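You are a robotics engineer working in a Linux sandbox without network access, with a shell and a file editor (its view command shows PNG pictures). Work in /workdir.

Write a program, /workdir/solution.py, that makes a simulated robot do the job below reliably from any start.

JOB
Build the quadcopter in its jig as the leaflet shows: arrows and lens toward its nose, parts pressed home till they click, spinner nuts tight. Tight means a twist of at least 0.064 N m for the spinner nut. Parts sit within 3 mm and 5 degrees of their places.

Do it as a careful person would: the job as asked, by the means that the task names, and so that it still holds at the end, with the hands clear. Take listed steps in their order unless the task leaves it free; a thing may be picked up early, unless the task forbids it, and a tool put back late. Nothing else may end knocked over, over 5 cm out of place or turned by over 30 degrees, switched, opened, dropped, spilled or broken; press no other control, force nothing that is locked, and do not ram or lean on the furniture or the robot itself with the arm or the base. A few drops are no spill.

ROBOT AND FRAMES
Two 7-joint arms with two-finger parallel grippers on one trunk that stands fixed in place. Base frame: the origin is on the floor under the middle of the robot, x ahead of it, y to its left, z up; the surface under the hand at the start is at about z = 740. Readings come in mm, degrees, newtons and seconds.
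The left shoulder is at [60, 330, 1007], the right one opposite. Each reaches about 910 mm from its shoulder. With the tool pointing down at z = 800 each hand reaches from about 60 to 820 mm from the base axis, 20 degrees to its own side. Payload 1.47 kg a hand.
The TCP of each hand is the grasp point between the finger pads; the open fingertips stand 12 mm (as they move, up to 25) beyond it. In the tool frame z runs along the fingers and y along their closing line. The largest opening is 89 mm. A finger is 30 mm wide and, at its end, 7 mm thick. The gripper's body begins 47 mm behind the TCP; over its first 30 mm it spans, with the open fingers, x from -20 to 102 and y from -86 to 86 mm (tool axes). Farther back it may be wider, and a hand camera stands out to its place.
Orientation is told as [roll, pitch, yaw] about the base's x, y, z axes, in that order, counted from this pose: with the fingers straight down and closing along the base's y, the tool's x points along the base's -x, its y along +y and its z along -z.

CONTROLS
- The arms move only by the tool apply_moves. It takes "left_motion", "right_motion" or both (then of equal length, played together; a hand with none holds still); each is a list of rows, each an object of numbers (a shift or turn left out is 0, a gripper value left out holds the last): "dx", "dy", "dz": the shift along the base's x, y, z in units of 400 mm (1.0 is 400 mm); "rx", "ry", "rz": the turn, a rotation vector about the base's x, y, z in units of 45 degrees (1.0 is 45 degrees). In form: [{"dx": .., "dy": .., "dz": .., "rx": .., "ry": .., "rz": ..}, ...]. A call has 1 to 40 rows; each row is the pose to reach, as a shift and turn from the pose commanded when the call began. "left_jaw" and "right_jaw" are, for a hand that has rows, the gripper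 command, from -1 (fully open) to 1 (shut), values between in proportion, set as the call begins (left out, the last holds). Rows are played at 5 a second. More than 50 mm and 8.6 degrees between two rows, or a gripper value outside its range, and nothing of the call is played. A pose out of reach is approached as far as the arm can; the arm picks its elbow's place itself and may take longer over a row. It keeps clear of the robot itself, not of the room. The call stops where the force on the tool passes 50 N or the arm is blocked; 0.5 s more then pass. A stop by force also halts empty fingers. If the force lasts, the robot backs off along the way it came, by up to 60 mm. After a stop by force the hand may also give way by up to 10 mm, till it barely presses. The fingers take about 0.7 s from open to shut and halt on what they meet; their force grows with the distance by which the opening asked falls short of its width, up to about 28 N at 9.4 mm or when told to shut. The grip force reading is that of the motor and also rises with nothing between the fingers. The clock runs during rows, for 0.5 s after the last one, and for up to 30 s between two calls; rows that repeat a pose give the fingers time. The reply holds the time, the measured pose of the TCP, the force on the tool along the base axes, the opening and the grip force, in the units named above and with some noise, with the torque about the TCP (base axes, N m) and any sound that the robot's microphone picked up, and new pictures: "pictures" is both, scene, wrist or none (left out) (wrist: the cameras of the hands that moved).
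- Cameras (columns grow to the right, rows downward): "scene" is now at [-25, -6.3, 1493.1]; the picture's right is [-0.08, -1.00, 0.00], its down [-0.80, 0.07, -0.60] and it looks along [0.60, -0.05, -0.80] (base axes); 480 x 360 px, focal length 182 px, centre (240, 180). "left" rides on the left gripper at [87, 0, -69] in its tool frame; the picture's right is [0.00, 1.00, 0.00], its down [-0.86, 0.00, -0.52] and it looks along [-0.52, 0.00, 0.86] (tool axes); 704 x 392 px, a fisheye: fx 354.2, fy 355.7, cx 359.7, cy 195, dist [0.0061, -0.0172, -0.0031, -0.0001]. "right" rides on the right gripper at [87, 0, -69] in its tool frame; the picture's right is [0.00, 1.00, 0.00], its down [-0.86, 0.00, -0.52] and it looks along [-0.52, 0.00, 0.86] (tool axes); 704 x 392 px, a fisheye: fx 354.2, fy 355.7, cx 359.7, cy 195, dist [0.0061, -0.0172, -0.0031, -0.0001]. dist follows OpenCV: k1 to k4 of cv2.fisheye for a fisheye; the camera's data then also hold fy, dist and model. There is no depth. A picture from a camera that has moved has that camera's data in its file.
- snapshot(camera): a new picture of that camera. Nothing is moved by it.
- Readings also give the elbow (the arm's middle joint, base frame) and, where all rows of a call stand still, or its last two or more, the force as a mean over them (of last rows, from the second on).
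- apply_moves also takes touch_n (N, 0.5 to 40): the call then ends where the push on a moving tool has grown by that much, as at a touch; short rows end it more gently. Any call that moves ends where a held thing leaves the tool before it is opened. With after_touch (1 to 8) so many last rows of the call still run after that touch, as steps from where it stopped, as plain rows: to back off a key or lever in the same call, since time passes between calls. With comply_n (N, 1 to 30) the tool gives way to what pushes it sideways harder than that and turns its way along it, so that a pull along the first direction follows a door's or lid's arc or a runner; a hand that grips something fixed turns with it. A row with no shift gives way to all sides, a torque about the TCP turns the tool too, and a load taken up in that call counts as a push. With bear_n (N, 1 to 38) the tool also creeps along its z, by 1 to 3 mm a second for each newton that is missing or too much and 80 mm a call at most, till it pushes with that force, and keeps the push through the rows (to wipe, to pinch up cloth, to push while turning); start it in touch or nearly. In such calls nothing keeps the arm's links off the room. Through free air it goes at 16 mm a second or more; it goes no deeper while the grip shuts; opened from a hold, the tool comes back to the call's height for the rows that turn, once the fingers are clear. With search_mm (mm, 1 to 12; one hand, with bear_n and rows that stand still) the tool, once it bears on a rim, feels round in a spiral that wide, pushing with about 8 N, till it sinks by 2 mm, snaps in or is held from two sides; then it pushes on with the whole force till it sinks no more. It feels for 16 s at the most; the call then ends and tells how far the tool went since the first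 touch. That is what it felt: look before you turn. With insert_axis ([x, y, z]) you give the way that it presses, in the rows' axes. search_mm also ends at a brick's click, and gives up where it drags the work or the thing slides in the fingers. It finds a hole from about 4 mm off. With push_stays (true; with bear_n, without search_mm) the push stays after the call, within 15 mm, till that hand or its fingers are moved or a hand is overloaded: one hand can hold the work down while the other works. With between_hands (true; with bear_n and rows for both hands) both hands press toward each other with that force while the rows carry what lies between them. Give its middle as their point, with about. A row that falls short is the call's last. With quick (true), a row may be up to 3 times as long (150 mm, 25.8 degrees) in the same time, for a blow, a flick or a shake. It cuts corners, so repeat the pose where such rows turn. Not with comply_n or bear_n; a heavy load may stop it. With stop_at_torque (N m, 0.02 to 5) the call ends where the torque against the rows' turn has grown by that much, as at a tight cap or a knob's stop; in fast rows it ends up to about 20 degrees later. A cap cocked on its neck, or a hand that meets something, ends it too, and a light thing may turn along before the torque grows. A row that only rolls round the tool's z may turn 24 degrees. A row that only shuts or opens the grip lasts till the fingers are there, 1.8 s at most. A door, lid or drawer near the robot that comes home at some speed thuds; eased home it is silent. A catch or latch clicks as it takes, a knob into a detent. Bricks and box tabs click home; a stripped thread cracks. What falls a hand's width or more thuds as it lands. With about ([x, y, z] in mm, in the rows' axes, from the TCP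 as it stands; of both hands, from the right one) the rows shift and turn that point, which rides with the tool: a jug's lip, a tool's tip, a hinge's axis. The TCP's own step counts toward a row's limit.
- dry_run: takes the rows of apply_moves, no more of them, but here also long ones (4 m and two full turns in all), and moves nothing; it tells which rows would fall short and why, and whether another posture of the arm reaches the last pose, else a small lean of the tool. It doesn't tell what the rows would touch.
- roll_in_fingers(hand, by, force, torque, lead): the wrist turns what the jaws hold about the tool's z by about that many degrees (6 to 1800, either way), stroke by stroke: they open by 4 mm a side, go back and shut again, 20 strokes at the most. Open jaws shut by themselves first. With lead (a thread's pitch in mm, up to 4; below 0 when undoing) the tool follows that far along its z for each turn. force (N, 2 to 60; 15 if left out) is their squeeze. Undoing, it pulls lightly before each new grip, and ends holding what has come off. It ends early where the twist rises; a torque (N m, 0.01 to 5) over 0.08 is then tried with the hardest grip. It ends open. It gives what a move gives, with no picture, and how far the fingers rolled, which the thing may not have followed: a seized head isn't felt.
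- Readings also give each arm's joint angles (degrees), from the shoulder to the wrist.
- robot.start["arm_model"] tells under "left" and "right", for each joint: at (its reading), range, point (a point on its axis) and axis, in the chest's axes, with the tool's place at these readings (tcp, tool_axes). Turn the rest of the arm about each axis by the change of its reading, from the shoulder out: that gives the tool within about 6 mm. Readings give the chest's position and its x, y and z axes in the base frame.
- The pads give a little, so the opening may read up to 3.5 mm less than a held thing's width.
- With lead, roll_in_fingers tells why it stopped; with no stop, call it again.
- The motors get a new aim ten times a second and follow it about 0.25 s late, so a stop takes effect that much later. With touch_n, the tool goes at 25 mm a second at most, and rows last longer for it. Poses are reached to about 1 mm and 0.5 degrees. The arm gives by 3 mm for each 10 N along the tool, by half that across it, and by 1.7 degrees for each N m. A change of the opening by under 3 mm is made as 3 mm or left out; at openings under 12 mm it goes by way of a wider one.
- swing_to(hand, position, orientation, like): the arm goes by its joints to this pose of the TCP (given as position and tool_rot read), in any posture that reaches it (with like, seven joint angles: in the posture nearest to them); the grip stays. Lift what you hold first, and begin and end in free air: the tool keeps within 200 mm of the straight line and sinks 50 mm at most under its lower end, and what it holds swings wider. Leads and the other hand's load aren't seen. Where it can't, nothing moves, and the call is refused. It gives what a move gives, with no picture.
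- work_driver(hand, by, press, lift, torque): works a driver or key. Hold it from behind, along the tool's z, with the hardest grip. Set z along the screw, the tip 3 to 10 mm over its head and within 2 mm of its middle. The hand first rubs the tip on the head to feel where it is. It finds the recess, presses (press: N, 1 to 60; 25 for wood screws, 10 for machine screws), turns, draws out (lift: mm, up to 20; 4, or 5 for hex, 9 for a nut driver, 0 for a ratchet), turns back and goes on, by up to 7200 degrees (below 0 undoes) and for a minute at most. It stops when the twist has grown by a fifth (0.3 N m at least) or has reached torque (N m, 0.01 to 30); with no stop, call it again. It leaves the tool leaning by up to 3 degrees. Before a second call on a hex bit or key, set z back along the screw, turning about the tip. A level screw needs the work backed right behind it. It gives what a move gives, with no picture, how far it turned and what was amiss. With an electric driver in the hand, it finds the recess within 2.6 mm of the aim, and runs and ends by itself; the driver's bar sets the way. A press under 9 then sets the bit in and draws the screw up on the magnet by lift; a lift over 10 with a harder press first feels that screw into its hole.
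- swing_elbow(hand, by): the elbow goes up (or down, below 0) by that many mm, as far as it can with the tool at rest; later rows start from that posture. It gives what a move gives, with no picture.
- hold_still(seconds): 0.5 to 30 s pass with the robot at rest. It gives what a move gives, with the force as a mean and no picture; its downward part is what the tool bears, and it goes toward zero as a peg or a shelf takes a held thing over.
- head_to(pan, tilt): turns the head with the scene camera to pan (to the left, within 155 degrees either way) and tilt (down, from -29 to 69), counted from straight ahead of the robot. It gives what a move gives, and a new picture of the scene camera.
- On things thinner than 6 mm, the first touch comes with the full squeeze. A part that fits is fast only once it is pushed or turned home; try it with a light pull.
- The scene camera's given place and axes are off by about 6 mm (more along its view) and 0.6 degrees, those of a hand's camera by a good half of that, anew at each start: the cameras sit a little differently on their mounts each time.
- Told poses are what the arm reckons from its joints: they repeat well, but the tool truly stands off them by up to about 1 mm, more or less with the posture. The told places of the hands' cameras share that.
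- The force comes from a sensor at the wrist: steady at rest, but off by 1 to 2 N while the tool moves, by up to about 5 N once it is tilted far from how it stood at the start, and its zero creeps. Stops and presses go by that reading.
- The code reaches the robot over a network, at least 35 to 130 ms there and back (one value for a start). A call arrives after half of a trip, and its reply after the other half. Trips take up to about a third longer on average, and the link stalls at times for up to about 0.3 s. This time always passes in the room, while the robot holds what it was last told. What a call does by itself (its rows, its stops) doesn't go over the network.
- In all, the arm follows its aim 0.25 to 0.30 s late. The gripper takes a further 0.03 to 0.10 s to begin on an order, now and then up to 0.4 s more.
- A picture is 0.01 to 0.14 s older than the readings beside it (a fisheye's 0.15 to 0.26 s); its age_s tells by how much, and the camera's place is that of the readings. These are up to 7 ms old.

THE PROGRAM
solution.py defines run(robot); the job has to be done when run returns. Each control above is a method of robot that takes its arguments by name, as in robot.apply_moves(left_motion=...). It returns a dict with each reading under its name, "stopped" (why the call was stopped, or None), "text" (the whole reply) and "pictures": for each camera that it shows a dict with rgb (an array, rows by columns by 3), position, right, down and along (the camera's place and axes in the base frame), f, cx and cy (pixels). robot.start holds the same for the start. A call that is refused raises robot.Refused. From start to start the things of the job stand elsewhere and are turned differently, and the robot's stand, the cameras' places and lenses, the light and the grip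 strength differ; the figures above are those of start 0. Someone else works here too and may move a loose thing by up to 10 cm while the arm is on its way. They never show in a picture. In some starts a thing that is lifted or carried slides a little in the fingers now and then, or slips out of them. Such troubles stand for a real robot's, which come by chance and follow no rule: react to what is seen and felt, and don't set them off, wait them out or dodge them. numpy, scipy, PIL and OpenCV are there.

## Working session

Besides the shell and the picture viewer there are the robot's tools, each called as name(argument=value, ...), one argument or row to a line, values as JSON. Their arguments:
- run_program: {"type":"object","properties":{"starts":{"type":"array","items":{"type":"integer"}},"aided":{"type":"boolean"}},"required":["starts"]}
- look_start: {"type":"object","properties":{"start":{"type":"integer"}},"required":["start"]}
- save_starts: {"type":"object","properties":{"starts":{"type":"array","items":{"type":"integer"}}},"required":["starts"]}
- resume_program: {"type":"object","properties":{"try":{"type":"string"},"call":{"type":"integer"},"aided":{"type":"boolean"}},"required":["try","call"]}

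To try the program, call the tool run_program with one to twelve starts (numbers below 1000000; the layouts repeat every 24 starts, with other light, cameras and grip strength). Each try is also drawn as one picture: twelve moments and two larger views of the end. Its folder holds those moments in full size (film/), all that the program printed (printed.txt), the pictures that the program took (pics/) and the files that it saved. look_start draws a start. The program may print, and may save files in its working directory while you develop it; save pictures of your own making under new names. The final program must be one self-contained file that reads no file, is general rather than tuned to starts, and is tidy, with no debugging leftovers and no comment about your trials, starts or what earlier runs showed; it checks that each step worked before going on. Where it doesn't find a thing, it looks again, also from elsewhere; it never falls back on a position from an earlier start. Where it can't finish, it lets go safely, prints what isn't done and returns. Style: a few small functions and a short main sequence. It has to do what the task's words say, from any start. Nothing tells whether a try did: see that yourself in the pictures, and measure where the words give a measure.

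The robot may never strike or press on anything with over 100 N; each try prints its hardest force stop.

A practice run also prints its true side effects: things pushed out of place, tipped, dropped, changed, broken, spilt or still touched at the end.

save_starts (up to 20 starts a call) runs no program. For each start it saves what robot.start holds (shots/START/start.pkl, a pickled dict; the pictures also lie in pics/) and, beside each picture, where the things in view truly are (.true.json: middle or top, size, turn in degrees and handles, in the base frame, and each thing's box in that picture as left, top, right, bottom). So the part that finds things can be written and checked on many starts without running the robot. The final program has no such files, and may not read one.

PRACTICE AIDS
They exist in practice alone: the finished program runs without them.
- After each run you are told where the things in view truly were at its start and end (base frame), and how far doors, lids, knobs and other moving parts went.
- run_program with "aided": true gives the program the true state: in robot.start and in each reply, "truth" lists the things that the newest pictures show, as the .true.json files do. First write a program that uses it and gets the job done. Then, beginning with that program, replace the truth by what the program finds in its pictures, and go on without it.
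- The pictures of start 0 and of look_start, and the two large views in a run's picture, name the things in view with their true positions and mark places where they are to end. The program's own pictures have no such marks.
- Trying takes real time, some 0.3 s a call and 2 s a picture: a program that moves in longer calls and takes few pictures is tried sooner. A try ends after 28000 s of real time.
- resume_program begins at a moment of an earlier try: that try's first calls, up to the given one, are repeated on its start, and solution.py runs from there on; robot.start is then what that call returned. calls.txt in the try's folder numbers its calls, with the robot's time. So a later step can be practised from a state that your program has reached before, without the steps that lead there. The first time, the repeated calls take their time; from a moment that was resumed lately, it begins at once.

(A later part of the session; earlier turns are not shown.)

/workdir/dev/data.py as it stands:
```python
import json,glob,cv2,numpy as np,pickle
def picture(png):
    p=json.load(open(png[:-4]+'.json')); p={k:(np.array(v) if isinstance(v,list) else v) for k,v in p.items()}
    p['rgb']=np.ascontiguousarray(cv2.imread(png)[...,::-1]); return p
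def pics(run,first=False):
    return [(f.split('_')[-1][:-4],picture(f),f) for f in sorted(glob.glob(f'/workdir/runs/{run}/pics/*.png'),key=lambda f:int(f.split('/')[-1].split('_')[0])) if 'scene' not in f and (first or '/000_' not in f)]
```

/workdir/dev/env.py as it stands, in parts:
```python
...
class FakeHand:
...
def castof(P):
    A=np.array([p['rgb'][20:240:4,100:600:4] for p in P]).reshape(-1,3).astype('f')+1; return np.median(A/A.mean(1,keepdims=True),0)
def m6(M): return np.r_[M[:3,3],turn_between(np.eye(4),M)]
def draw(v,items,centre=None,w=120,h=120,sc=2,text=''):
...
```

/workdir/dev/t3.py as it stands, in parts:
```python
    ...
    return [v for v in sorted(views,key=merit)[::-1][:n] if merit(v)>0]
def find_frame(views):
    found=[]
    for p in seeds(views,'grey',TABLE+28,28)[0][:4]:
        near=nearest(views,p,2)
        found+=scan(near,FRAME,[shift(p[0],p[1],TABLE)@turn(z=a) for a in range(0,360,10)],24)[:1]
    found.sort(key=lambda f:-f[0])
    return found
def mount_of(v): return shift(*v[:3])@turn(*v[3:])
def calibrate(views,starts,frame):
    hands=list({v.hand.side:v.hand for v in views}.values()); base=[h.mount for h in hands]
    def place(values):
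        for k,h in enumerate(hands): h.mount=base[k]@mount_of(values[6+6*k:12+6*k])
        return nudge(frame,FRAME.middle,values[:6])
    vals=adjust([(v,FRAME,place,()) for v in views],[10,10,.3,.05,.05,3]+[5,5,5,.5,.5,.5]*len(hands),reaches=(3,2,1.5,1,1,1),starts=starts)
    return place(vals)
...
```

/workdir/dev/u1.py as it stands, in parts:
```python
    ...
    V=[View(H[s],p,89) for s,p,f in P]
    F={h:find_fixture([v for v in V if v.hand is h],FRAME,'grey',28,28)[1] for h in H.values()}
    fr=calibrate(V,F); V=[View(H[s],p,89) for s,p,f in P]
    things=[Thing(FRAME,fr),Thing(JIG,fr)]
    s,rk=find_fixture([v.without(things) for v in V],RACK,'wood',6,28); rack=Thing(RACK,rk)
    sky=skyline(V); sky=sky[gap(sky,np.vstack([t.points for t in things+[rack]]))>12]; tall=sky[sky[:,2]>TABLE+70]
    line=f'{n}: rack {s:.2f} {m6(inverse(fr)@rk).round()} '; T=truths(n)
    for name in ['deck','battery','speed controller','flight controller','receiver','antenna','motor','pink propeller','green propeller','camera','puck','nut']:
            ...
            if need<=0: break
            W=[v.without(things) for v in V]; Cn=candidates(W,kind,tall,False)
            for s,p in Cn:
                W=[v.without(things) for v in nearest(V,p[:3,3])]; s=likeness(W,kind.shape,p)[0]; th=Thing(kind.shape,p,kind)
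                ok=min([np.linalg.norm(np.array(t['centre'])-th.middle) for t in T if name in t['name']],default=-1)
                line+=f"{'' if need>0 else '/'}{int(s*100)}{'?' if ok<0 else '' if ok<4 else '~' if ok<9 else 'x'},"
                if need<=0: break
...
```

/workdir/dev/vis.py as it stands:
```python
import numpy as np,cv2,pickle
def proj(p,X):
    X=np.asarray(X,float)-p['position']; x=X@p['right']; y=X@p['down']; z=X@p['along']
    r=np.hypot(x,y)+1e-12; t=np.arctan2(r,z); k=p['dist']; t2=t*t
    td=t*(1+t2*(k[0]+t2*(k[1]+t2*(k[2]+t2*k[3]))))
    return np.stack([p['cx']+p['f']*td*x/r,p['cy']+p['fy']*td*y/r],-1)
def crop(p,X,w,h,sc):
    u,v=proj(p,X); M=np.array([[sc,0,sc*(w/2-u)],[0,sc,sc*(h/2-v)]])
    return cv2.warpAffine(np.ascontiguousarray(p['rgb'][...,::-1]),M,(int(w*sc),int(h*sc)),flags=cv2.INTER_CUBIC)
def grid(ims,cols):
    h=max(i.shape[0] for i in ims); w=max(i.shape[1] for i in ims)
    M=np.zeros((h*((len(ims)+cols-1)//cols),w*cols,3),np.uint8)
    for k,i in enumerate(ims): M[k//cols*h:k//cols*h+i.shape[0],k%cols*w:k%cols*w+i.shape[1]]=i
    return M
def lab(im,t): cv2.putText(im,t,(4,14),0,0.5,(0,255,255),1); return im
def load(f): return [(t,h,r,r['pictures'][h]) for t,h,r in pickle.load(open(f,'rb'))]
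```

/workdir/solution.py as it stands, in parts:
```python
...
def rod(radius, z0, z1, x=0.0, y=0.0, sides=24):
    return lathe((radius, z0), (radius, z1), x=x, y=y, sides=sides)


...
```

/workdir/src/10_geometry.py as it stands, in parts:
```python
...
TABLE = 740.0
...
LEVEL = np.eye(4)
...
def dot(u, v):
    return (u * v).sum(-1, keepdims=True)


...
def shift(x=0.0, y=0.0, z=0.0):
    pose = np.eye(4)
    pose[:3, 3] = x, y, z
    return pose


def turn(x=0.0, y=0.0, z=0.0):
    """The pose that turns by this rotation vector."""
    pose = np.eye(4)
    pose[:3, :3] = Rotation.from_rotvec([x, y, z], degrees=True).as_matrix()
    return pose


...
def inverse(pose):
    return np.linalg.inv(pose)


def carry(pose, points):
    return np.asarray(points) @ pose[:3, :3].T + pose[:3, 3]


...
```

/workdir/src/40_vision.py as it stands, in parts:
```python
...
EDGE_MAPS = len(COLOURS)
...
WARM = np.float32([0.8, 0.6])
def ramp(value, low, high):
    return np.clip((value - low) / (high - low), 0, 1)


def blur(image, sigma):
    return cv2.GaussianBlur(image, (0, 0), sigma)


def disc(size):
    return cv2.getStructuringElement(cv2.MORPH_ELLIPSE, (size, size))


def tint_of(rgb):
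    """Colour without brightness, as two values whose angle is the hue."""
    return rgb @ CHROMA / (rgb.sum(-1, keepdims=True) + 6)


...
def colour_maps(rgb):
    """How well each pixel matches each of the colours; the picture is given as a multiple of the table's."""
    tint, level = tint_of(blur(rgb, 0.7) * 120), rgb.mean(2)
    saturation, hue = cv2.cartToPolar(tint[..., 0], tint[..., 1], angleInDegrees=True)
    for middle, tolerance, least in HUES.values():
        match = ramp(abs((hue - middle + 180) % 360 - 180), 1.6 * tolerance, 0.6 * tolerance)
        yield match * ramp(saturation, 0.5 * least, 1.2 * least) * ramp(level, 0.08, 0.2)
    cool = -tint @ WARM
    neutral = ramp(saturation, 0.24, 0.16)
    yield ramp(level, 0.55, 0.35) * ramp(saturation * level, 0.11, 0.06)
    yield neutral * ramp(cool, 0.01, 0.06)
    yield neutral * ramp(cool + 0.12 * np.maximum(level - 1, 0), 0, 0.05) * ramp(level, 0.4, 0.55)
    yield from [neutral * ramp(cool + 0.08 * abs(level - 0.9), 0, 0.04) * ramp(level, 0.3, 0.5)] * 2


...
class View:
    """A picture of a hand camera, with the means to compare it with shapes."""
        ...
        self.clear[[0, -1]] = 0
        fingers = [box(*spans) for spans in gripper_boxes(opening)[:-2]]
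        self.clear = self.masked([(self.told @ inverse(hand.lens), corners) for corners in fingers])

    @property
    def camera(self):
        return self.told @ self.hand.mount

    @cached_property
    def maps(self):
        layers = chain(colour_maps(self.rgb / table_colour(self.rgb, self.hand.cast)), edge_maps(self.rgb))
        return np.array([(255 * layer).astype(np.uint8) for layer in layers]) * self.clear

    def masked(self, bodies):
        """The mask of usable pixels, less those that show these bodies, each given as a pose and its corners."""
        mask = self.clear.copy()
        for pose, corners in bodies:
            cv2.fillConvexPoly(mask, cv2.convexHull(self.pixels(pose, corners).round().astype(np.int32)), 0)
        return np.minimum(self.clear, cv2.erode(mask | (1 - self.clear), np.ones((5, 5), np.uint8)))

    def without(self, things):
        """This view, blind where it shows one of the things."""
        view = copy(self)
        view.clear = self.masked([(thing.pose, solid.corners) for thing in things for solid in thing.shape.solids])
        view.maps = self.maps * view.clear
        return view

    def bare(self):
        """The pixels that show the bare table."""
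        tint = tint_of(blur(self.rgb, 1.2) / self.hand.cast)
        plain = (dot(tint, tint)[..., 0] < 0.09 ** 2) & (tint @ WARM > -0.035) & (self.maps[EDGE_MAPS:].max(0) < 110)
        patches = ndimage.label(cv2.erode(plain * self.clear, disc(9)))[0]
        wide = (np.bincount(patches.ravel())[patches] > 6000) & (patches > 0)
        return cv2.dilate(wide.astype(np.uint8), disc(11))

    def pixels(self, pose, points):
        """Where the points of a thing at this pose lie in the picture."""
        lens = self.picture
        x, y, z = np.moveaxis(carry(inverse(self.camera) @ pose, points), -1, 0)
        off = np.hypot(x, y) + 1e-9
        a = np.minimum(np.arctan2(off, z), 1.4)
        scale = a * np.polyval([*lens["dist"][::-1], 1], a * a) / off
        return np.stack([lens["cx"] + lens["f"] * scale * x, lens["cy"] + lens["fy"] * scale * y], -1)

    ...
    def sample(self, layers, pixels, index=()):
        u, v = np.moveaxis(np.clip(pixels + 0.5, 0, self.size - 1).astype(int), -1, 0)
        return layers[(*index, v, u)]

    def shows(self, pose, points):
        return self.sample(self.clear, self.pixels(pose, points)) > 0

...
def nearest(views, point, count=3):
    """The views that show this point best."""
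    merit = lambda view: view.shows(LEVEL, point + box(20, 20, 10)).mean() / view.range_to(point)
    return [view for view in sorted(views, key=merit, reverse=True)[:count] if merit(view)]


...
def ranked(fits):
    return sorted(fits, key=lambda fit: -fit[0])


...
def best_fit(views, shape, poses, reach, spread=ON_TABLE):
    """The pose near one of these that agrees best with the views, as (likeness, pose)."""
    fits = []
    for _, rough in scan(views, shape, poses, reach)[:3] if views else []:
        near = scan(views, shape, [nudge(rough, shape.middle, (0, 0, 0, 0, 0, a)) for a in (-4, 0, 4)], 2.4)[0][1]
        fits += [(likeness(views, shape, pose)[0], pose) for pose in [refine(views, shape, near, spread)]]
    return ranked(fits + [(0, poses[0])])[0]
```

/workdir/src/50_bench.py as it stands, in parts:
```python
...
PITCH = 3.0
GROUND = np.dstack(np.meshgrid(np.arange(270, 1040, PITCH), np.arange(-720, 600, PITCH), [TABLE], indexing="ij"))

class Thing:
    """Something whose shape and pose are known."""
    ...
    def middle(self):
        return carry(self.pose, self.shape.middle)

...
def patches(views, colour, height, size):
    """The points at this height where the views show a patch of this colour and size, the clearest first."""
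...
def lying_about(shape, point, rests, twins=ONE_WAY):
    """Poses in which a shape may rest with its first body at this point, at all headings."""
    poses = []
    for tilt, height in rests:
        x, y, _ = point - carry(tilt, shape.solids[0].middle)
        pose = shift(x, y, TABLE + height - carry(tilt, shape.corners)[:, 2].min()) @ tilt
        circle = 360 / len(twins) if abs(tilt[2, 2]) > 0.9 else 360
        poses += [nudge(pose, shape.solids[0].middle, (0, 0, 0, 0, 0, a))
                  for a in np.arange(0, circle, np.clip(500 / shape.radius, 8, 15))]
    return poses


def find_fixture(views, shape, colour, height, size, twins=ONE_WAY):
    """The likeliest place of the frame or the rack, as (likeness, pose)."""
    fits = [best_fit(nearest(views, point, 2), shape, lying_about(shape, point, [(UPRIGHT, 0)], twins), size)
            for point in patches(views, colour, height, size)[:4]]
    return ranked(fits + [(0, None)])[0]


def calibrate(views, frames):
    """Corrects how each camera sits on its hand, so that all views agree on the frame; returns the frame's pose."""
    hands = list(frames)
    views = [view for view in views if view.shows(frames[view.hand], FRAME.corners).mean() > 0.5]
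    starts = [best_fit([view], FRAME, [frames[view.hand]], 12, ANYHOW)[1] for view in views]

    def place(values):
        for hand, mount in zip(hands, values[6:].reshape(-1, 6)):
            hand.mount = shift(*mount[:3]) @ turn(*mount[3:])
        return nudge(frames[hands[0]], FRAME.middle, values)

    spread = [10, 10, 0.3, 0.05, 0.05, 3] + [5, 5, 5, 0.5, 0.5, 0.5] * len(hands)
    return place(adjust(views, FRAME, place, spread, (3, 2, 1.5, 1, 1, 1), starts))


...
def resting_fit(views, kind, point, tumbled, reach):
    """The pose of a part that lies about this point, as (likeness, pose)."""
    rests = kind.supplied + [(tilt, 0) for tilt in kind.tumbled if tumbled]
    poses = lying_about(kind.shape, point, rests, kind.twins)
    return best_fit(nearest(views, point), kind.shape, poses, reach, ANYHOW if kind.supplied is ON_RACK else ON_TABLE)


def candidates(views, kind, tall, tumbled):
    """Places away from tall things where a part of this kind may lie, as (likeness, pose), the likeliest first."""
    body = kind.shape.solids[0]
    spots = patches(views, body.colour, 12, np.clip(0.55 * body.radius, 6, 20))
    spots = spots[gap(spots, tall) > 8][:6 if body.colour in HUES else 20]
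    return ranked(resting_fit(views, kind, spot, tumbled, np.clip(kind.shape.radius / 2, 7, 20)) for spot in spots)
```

```bash
cd /workdir; python - <<'E'
s=open('src/50_bench.py').read()
a=s.index('def find_fixture'); b=s.index('def calibrate')
s=s[:a]+'''def find_fixture(views, shape):
    """The likeliest place of the frame or the rack, as (likeness, pose)."""
    body, rest = shape.solids[0], [(UPRIGHT, shape.corners[:, 2].min())]
    return ranked([best_fit(nearest(views, point, 2), shape, lying_about(shape, point, rest), 0.4 * body.radius)
                   for point in patches(views, body.colour, body.middle[2], 0.4 * body.radius)[:4]] + [(0, None)])[0]


'''+s[b:]
s=s.replace("np.clip(500 / shape.radius, 8, 15)","np.clip(500 / shape.radius, 6, 15)")
open('src/50_bench.py','w').write(s)
s=open('dev/u1.py').read()
s=s.replace(",FRAME,'grey',28,28)",",FRAME)").replace(",RACK,'wood',6,28)",",RACK)").replace("for s,p in Cn:","for s,p in Cn[:need+2]:").replace("line+=f\"{''","line+='' if s<0.1 else f\"{''")
open('dev/u1.py','w').write(s)
E
python dev/u1.py 0 1 2  > /tmp/a.txt 2>&1 & python dev/u1.py 6 7 8 > /tmp/b.txt 2>&1; wait; cat /tmp/a.txt /tmp/b.txt
```

```text
0: rack 0.56 [  -5.  205.    0.   -0.    0. -179.]  deck 61?, batt 54?,/18?, spee 56,/15x, flig 52,/43x, rece 65,/19x, ante 63?,/22?, moto 62,61,58,50,/33x, pink 71,61,/16x, gree 73,72, came 49,/45x, puck 47?,/34?, nut 58,56x,56x,55x,/54, 50
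1: rack 0.44 [-42. 206.   0.   0.   0.   0.]  deck 57?, batt 39?,/19?, spee 57,/17x, flig 51,/37x, rece 69,/47x, ante 65?,/29?, moto 61,60,59,52,/36x, pink 71,71, gree 68,58,/24x, came 54,/53x, puck 48?,/27?, nut 60x,60x,58x,56x,/56x, 57
2: rack 0.56 [ -4. 205.   0.   0.  -0. 180.]  deck 57?, batt 66?,/20?, spee 58,/20x, flig 55,/28x, rece 67,/45x, ante 65?,/29?, moto 66,58,56,55,/33x, pink 73,70, gree 71,72, came 63,/41x, puck 49?,/36?, nut 58x,55x,55x,54,/53~, 58
6: rack 0.53 [-33. 205.  -0.  -0.   0.   0.]  deck 64, batt 50?,/22?, spee 57,/13x, flig 59, rece 67,/52x, ante 65?,/25?, moto 66,62x,61,57,/37x, pink 77,76, gree 77,72, came 56,/46x, puck 47?,/29?, nut 60x,59x,53x,49,/52, 54
7: rack 0.60 [  -3.  206.   -0.   -0.   -0. -180.]  deck 58?,/12?, batt 67?,/19?, spee 58,/17x, flig 54, rece 67,/51x, ante 63?, moto 63,60,54,52,/33x, pink 76,75, gree 71,69, came 54,/38x, puck 46?,/32?, nut 53x,52x,51,52x,/49x, 54
8: rack 0.60 [ -4. 206.  -0.   0.   0.  -0.]  deck 57?, batt 44?,/18?, spee 57,/15x, flig 53,/33x, rece 69,/41x, ante 61?,/28?, moto 59,58,58,55,/36x, pink 76,74, gree 63,59~,/11x, came 55,/54x, puck 49?,/32?, nut 58x,58x,57,55x,/54, 55
```

```bash
cd /workdir; rm -f v/a.png; cat > dev/u2.py <<'E'
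exec(open('/workdir/dev/env.py').read())
ims=[]
for n in map(int,sys.argv[2:]):
    P=pics(f'016_start{n}'); fr,M=pickle.load(open(f'dev/cal_{n}.pkl','rb')); H={s:FakeHand(s,M[s]) for s in('left','right')}
    for s,h in H.items(): h.cast=castof([p for t,p,f in P if t==s]).astype('f')
    V=[View(H[s],p,89) for s,p,f in P]; fr,rk,sky,parts=pickle.load(open(f'dev/world_{n}.pkl','rb')); kind=KINDS[sys.argv[1]]
    things=[Thing(FRAME,fr),Thing(JIG,fr)]+[Thing(KINDS[k].shape,p) for k,p in parts if k not in ('nut',kind.name)]
    W=[v.without(things) for v in V]; Cn=candidates(W,kind,sky[sky[:,2]>TABLE+70],False)
    for s,p in (Cn+Cn)[:10]:
        c=carry(p,kind.shape.middle); ims.append(draw(nearest(W,c)[0],[(kind.shape,p)],c,56,56,2.5,f'{s:.2f} {c[0]:.0f},{c[1]:.0f}'))
cv2.imwrite('v/a.png',grid(ims,10))
E
python dev/u2.py nut 0 1 2 6 7 8
```

```text
(no output)
```

View /workdir/v/a.png

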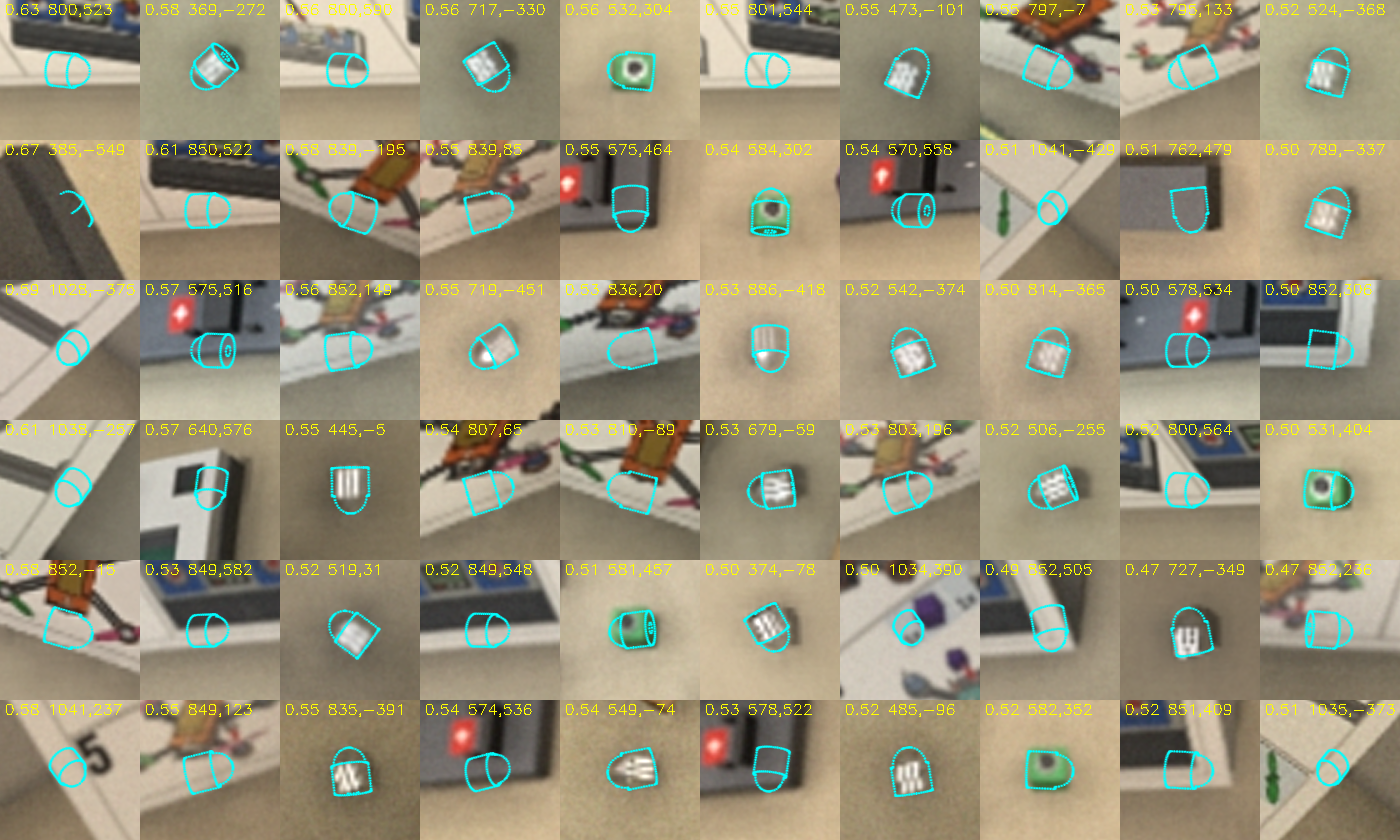

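```bash
cd /workdir; rm -f v/a.png; python - <<'E'
s=open('src/40_vision.py').read()
s=s.replace("neutral = ramp(saturation, 0.24, 0.16)","neutral = ramp(saturation, 0.24, 0.16) * ramp(abs(tint @ (WARM[::-1] * (1, -1))), 0.07, 0.035)")
a=s.index('    def bare(self):'); b=s.index('    def pixels(self')
s=s[:a]+'''    def bare(self):
        """The pixels that belong to a wide stretch of bare table."""
        stretches = ndimage.label(cv2.erode(self.plain * self.clear, disc(9)))[0]
        wide = (np.bincount(stretches.ravel())[stretches] > 6000) & (stretches > 0)
        return cv2.dilate(wide.astype(np.uint8), disc(11))

'''+s[b:]
s=s.replace('''    def masked(self, bodies):''','''    @cached_property
    def plain(self):
        """The pixels that are smooth and of the table's colour."""
        tint = tint_of(blur(self.rgb, 1.2) / self.hand.cast)
        return (dot(tint, tint)[..., 0] < 0.09 ** 2) & (tint @ WARM > -0.035) & (self.maps[EDGE_MAPS:].max(0) < 110)

    def masked(self, bodies):''')
s=s.replace("        view.maps = self.maps * view.clear\n","        view.maps, view.plain = self.maps * view.clear, self.plain\n")
open('src/40_vision.py','w').write(s)
s=open('src/50_bench.py').read()
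a=s.index('def find_fixture'); b=s.index('def calibrate')
s=s[:a]+'''def find_frame(views):
    """The likeliest place of the frame, as (likeness, pose)."""
    return ranked([best_fit(nearest(views, point, 2), FRAME, lying_about(FRAME, point, [(UPRIGHT, 23)]), 24)
                   for point in patches(views, "grey", 28, 28)[:3]] + [(0, None)])[0]


def find_rack(views, frame):
    """The likeliest place of the propellers' rack, which lies along the frame, as (likeness, pose)."""
    about = [shift(*point - frame[:3, 3]) @ frame for point in patches(views, "wood", 0, 45)[:3]]
    return ranked([best_fit(nearest(views, pose[:3, 3], 4), RACK, [pose @ turn(z=a) for a in (-6, 0, 6)], 40)
                   for pose in about] + [(0, None)])[0]


'''+s[b:]
a=s.index('def candidates')
s=s[:a]+'''def openness(views, point):
    """The share of bare table round about this point."""
    ring = point + rod(22, -12, -12)
    seen = [view.sample(view.plain, view.pixels(LEVEL, ring))[view.shows(LEVEL, ring)] for view in nearest(views, point)]
    return np.concatenate(seen + [[0]]).mean()


def candidates(views, kind, tumbled):
    """The places where a part of this kind may lie, as (likeness, pose), the likeliest first."""
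    body = kind.shape.solids[0]
    spots = patches(views, body.colour, 12, np.clip(0.55 * body.radius, 6, 20))
    if body.colour not in HUES:
        spots = [spot for spot in spots[:120] if openness(views, spot) > 0.62]
    reach = np.clip(kind.shape.radius / 2, 7, 20)
    return ranked(resting_fit(views, kind, spot, tumbled, reach) for spot in spots[:6 if body.colour in HUES else 12])
'''
s=s.replace("np.arange(270, 1040, PITCH), np.arange(-720, 600, PITCH)","np.arange(270, 1000, PITCH), np.arange(-660, 600, PITCH)")
open('src/50_bench.py','w').write(s)
s=open('dev/u1.py').read()
s=s.replace("find_fixture([v for v in V if v.hand is h],FRAME)","find_frame([v for v in V if v.hand is h])").replace("find_fixture([v.without(things) for v in V],RACK)","find_rack([v.without(things) for v in V],fr)").replace("kind,tall,False","kind,False")
s=s.replace("W=[v.without(things) for v in V]; Cn","W=[v.without(things+([] if 'prop' in name else [rack])) for v in V]; Cn").replace("{m6(inverse(fr)@rk).round()}","{m6(inverse(fr)@rk)[[0,1,5]].round()}")
open('dev/u1.py','w').write(s)
E
python dev/u1.py 0 1 2 3 4 5 > /tmp/a.txt 2>&1 & python dev/u1.py 6 7 8 9 10 11 > /tmp/b.txt 2>&1; wait; cat /tmp/a.txt /tmp/b.txt
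```

```text
0: rack 0.56 [  9. 205.   0.]  deck 61?, batt 54?,/19?, spee 56,/15x, flig 55,/36x, rece 62,/47x, ante 64?,/22?, moto 62,61,58,50,/34x, pink 71,61,/27x, gree 73,72, came 40x,/21x, puck 24?,23?,18?,24?,23?,18?, nut 57,54,54,51,/36x, 41
1: rack 0.45 [-47. 204.  -0.]  deck 57?, batt 39?,/19?, spee 57,/16x, flig 53,/35x, rece 66,/46x, ante 65?,/29?, moto 60,60,59,52,/36x, pink 71,71, gree 68,58, came 54,/36x, puck 47?,/21?, nut 50,48,48,48~,/30x, 43
2: rack 0.44 [-82. 205.   0.]  deck 57?, batt 66?,/20?, spee 58,/20x, flig 57,/27x, rece 67,/42x, ante 65?,/29?, moto 66,59,56,55,/33x, pink 73,70, gree 71,72, came 63,/39x, puck 49?,/16?, nut 54,53~,51,49,/41x, 48
3: rack 0.62 [ -1. 205.  -0.]  deck 63?, batt 62?,/16?, spee 56,/17x, flig 59,/29x, rece 67,/53x, ante 62?,/27?, moto 60,59,58,57,/32x, pink 75,65, gree 70,18x,61,/18x, came 60,/41x, puck 47?,/21?, nut 59x,52,51,45,/47, 43
4: rack 0.56 [ -4. 205.  -0.]  deck 61?, batt 66?,/17?, spee 56,/15x, flig 56,/35x, rece 64,/45x, ante 64?,/23?, moto 66,60,63,58,/28x, pink 75,74, gree 76,77, came 52,/41x, puck 49?,/17?, nut 57,52,52,50,/48x, 44
5: rack 0.51 [-50. 205.  -0.]  deck 57?, batt 69?,/18?, spee 58,/13x, flig 54,/35x, rece 66,/47x, ante 56?,/24?, moto 60,55,53,42,/19x, pink 75,74, gree 77,73, came 51,/37x, puck 48?,/16?, nut 54~,50,48~,43,/34x, 42
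6: rack 0.59 [ -1. 205.   0.]  deck 64, batt 50?,/21?, spee 57,/17x, flig 60,/32x, rece 66,/51x, ante 65?,/28?, moto 66,62x,61,57,/36x, pink 77,76, gree 77,72, came 56,/36x, puck 47?,/24?, nut 53,53,52,46,/39x, 44
7: rack 0.50 [-50. 206.   0.]  deck 59?,/12?, batt 67?,/18?, spee 57,/17x, flig 56, rece 65,/49x, ante 62?,/10?, moto 62,60,54,52,/33x, pink 76,75, gree 71,70, came 54,/30x, puck 46?,/23?, nut 51,48,47,45~,/40x, 42
8: rack 0.52 [-34. 204.  -0.]  deck 57?, batt 44?,/18?, spee 57,/15x, flig 55,/32x, rece 67,/39x, ante 61?,/28?, moto 59,58,57,55,/36x, pink 76,74, gree 63,59~,/17x, came 55,/38x, puck 49?,/23?, nut 56,54,52,45~,/36x, 47
9: rack 0.54 [-40. 205.  -0.]  deck 63?, batt 37?,/20?, spee 57,/15x, flig 56,/38x, rece 63,/51x, ante 62?,/19?, moto 54,53,53,52,/32x, pink 75,74, gree 74,74, came 50,/39x, puck 44?,/22?, nut 45,45,44,35x,/30x, 48
10: rack 0.56 [-33. 205.  -0.]  deck 64?, batt 52?,/22?, spee 58,/15x, flig 58,/37x, rece 66,/49x, ante 63?,/26?, moto 59,59,58,55,/32x, pink 74,74, gree 75,74, came 52,/36x, puck 42?,/18?, nut 50,50,49,44,/33x, 44
11: rack 0.61 [ -4. 205.  -0.]  deck 64?, batt 49?,/20?, spee 58,/15x, flig 57,/37x, rece 65,/51x, ante 64?,/35?, moto 54,54,53,52,/34x, pink 72,62, gree 77,74, came 58,/41x, puck 45?,/21?, nut 58,56,51,42,/37x, 44
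```

```bash
cd /workdir; rm -f v/a.png; python - <<'E'
s=open('src/50_bench.py').read()
s=s.replace('''    return ranked([best_fit(nearest(views, pose[:3, 3], 4), RACK, [pose @ turn(z=a) for a in (-6, 0, 6)], 40)
''','''    trials = [shift(x) @ turn(z=a) for x in range(-120, 121, 30) for a in (-5, 0, 5)]
    return ranked([best_fit(nearest(views, pose[:3, 3], 4), RACK, [pose @ trial for trial in trials], 16)
''').replace('patches(views, "wood", 0, 45)[:3]','patches(views, "wood", 0, 35)[:2]')
open('src/50_bench.py','w').write(s)
E
cat > dev/u3.py <<'E'
exec(open('/workdir/dev/env.py').read())
for n in range(12):
    P=pics(f'016_start{n}'); fr,M=pickle.load(open(f'dev/cal_{n}.pkl','rb')); H={s:FakeHand(s,M[s]) for s in('left','right')}
    for s,h in H.items(): h.cast=castof([p for t,p,f in P if t==s]).astype('f')
    V=[View(H[s],p,89) for s,p,f in P]; things=[Thing(FRAME,fr),Thing(JIG,fr)]
    s,rk=find_rack([v.without(things) for v in V],fr); print(n,round(s,2),m6(inverse(fr)@rk)[[0,1,5]],end='; ')
    if n==0:
        cv2.imwrite('v/a.png',grid([cv2.resize((V[k].picture['rgb'][...,::-1]*np.where(V[k].plain,1,.4)[...,None]).astype('u1'),None,fx=.66,fy=.66) for k in (0,3,4,5,6,7)],3))
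E
python dev/u3.py
```

```text
0 0.6 [ -3.76 205.43   0.32]; 1 0.59 [ -4.18 204.13   0.2 ]; 2 0.59 [ -4.32 205.12  -0.08]; 3 0.62 [ -3.46 205.28  -0.19]; 4 0.57 [ -4.41 205.12  -0.03]; 5 0.59 [ -4.35 205.07   0.13]; 6 0.59 [ -3.2  205.86   0.04]; 7 0.61 [ -2.22 205.55  -0.02]; 8 0.6 [ -3.81 203.92   0.08]; 9 0.6 [ -1.   204.98  -0.2 ]; 10 0.6 [ -3.92 204.9   -0.13]; 11 0.61 [ -3.19 205.04  -0.2 ]; 
```

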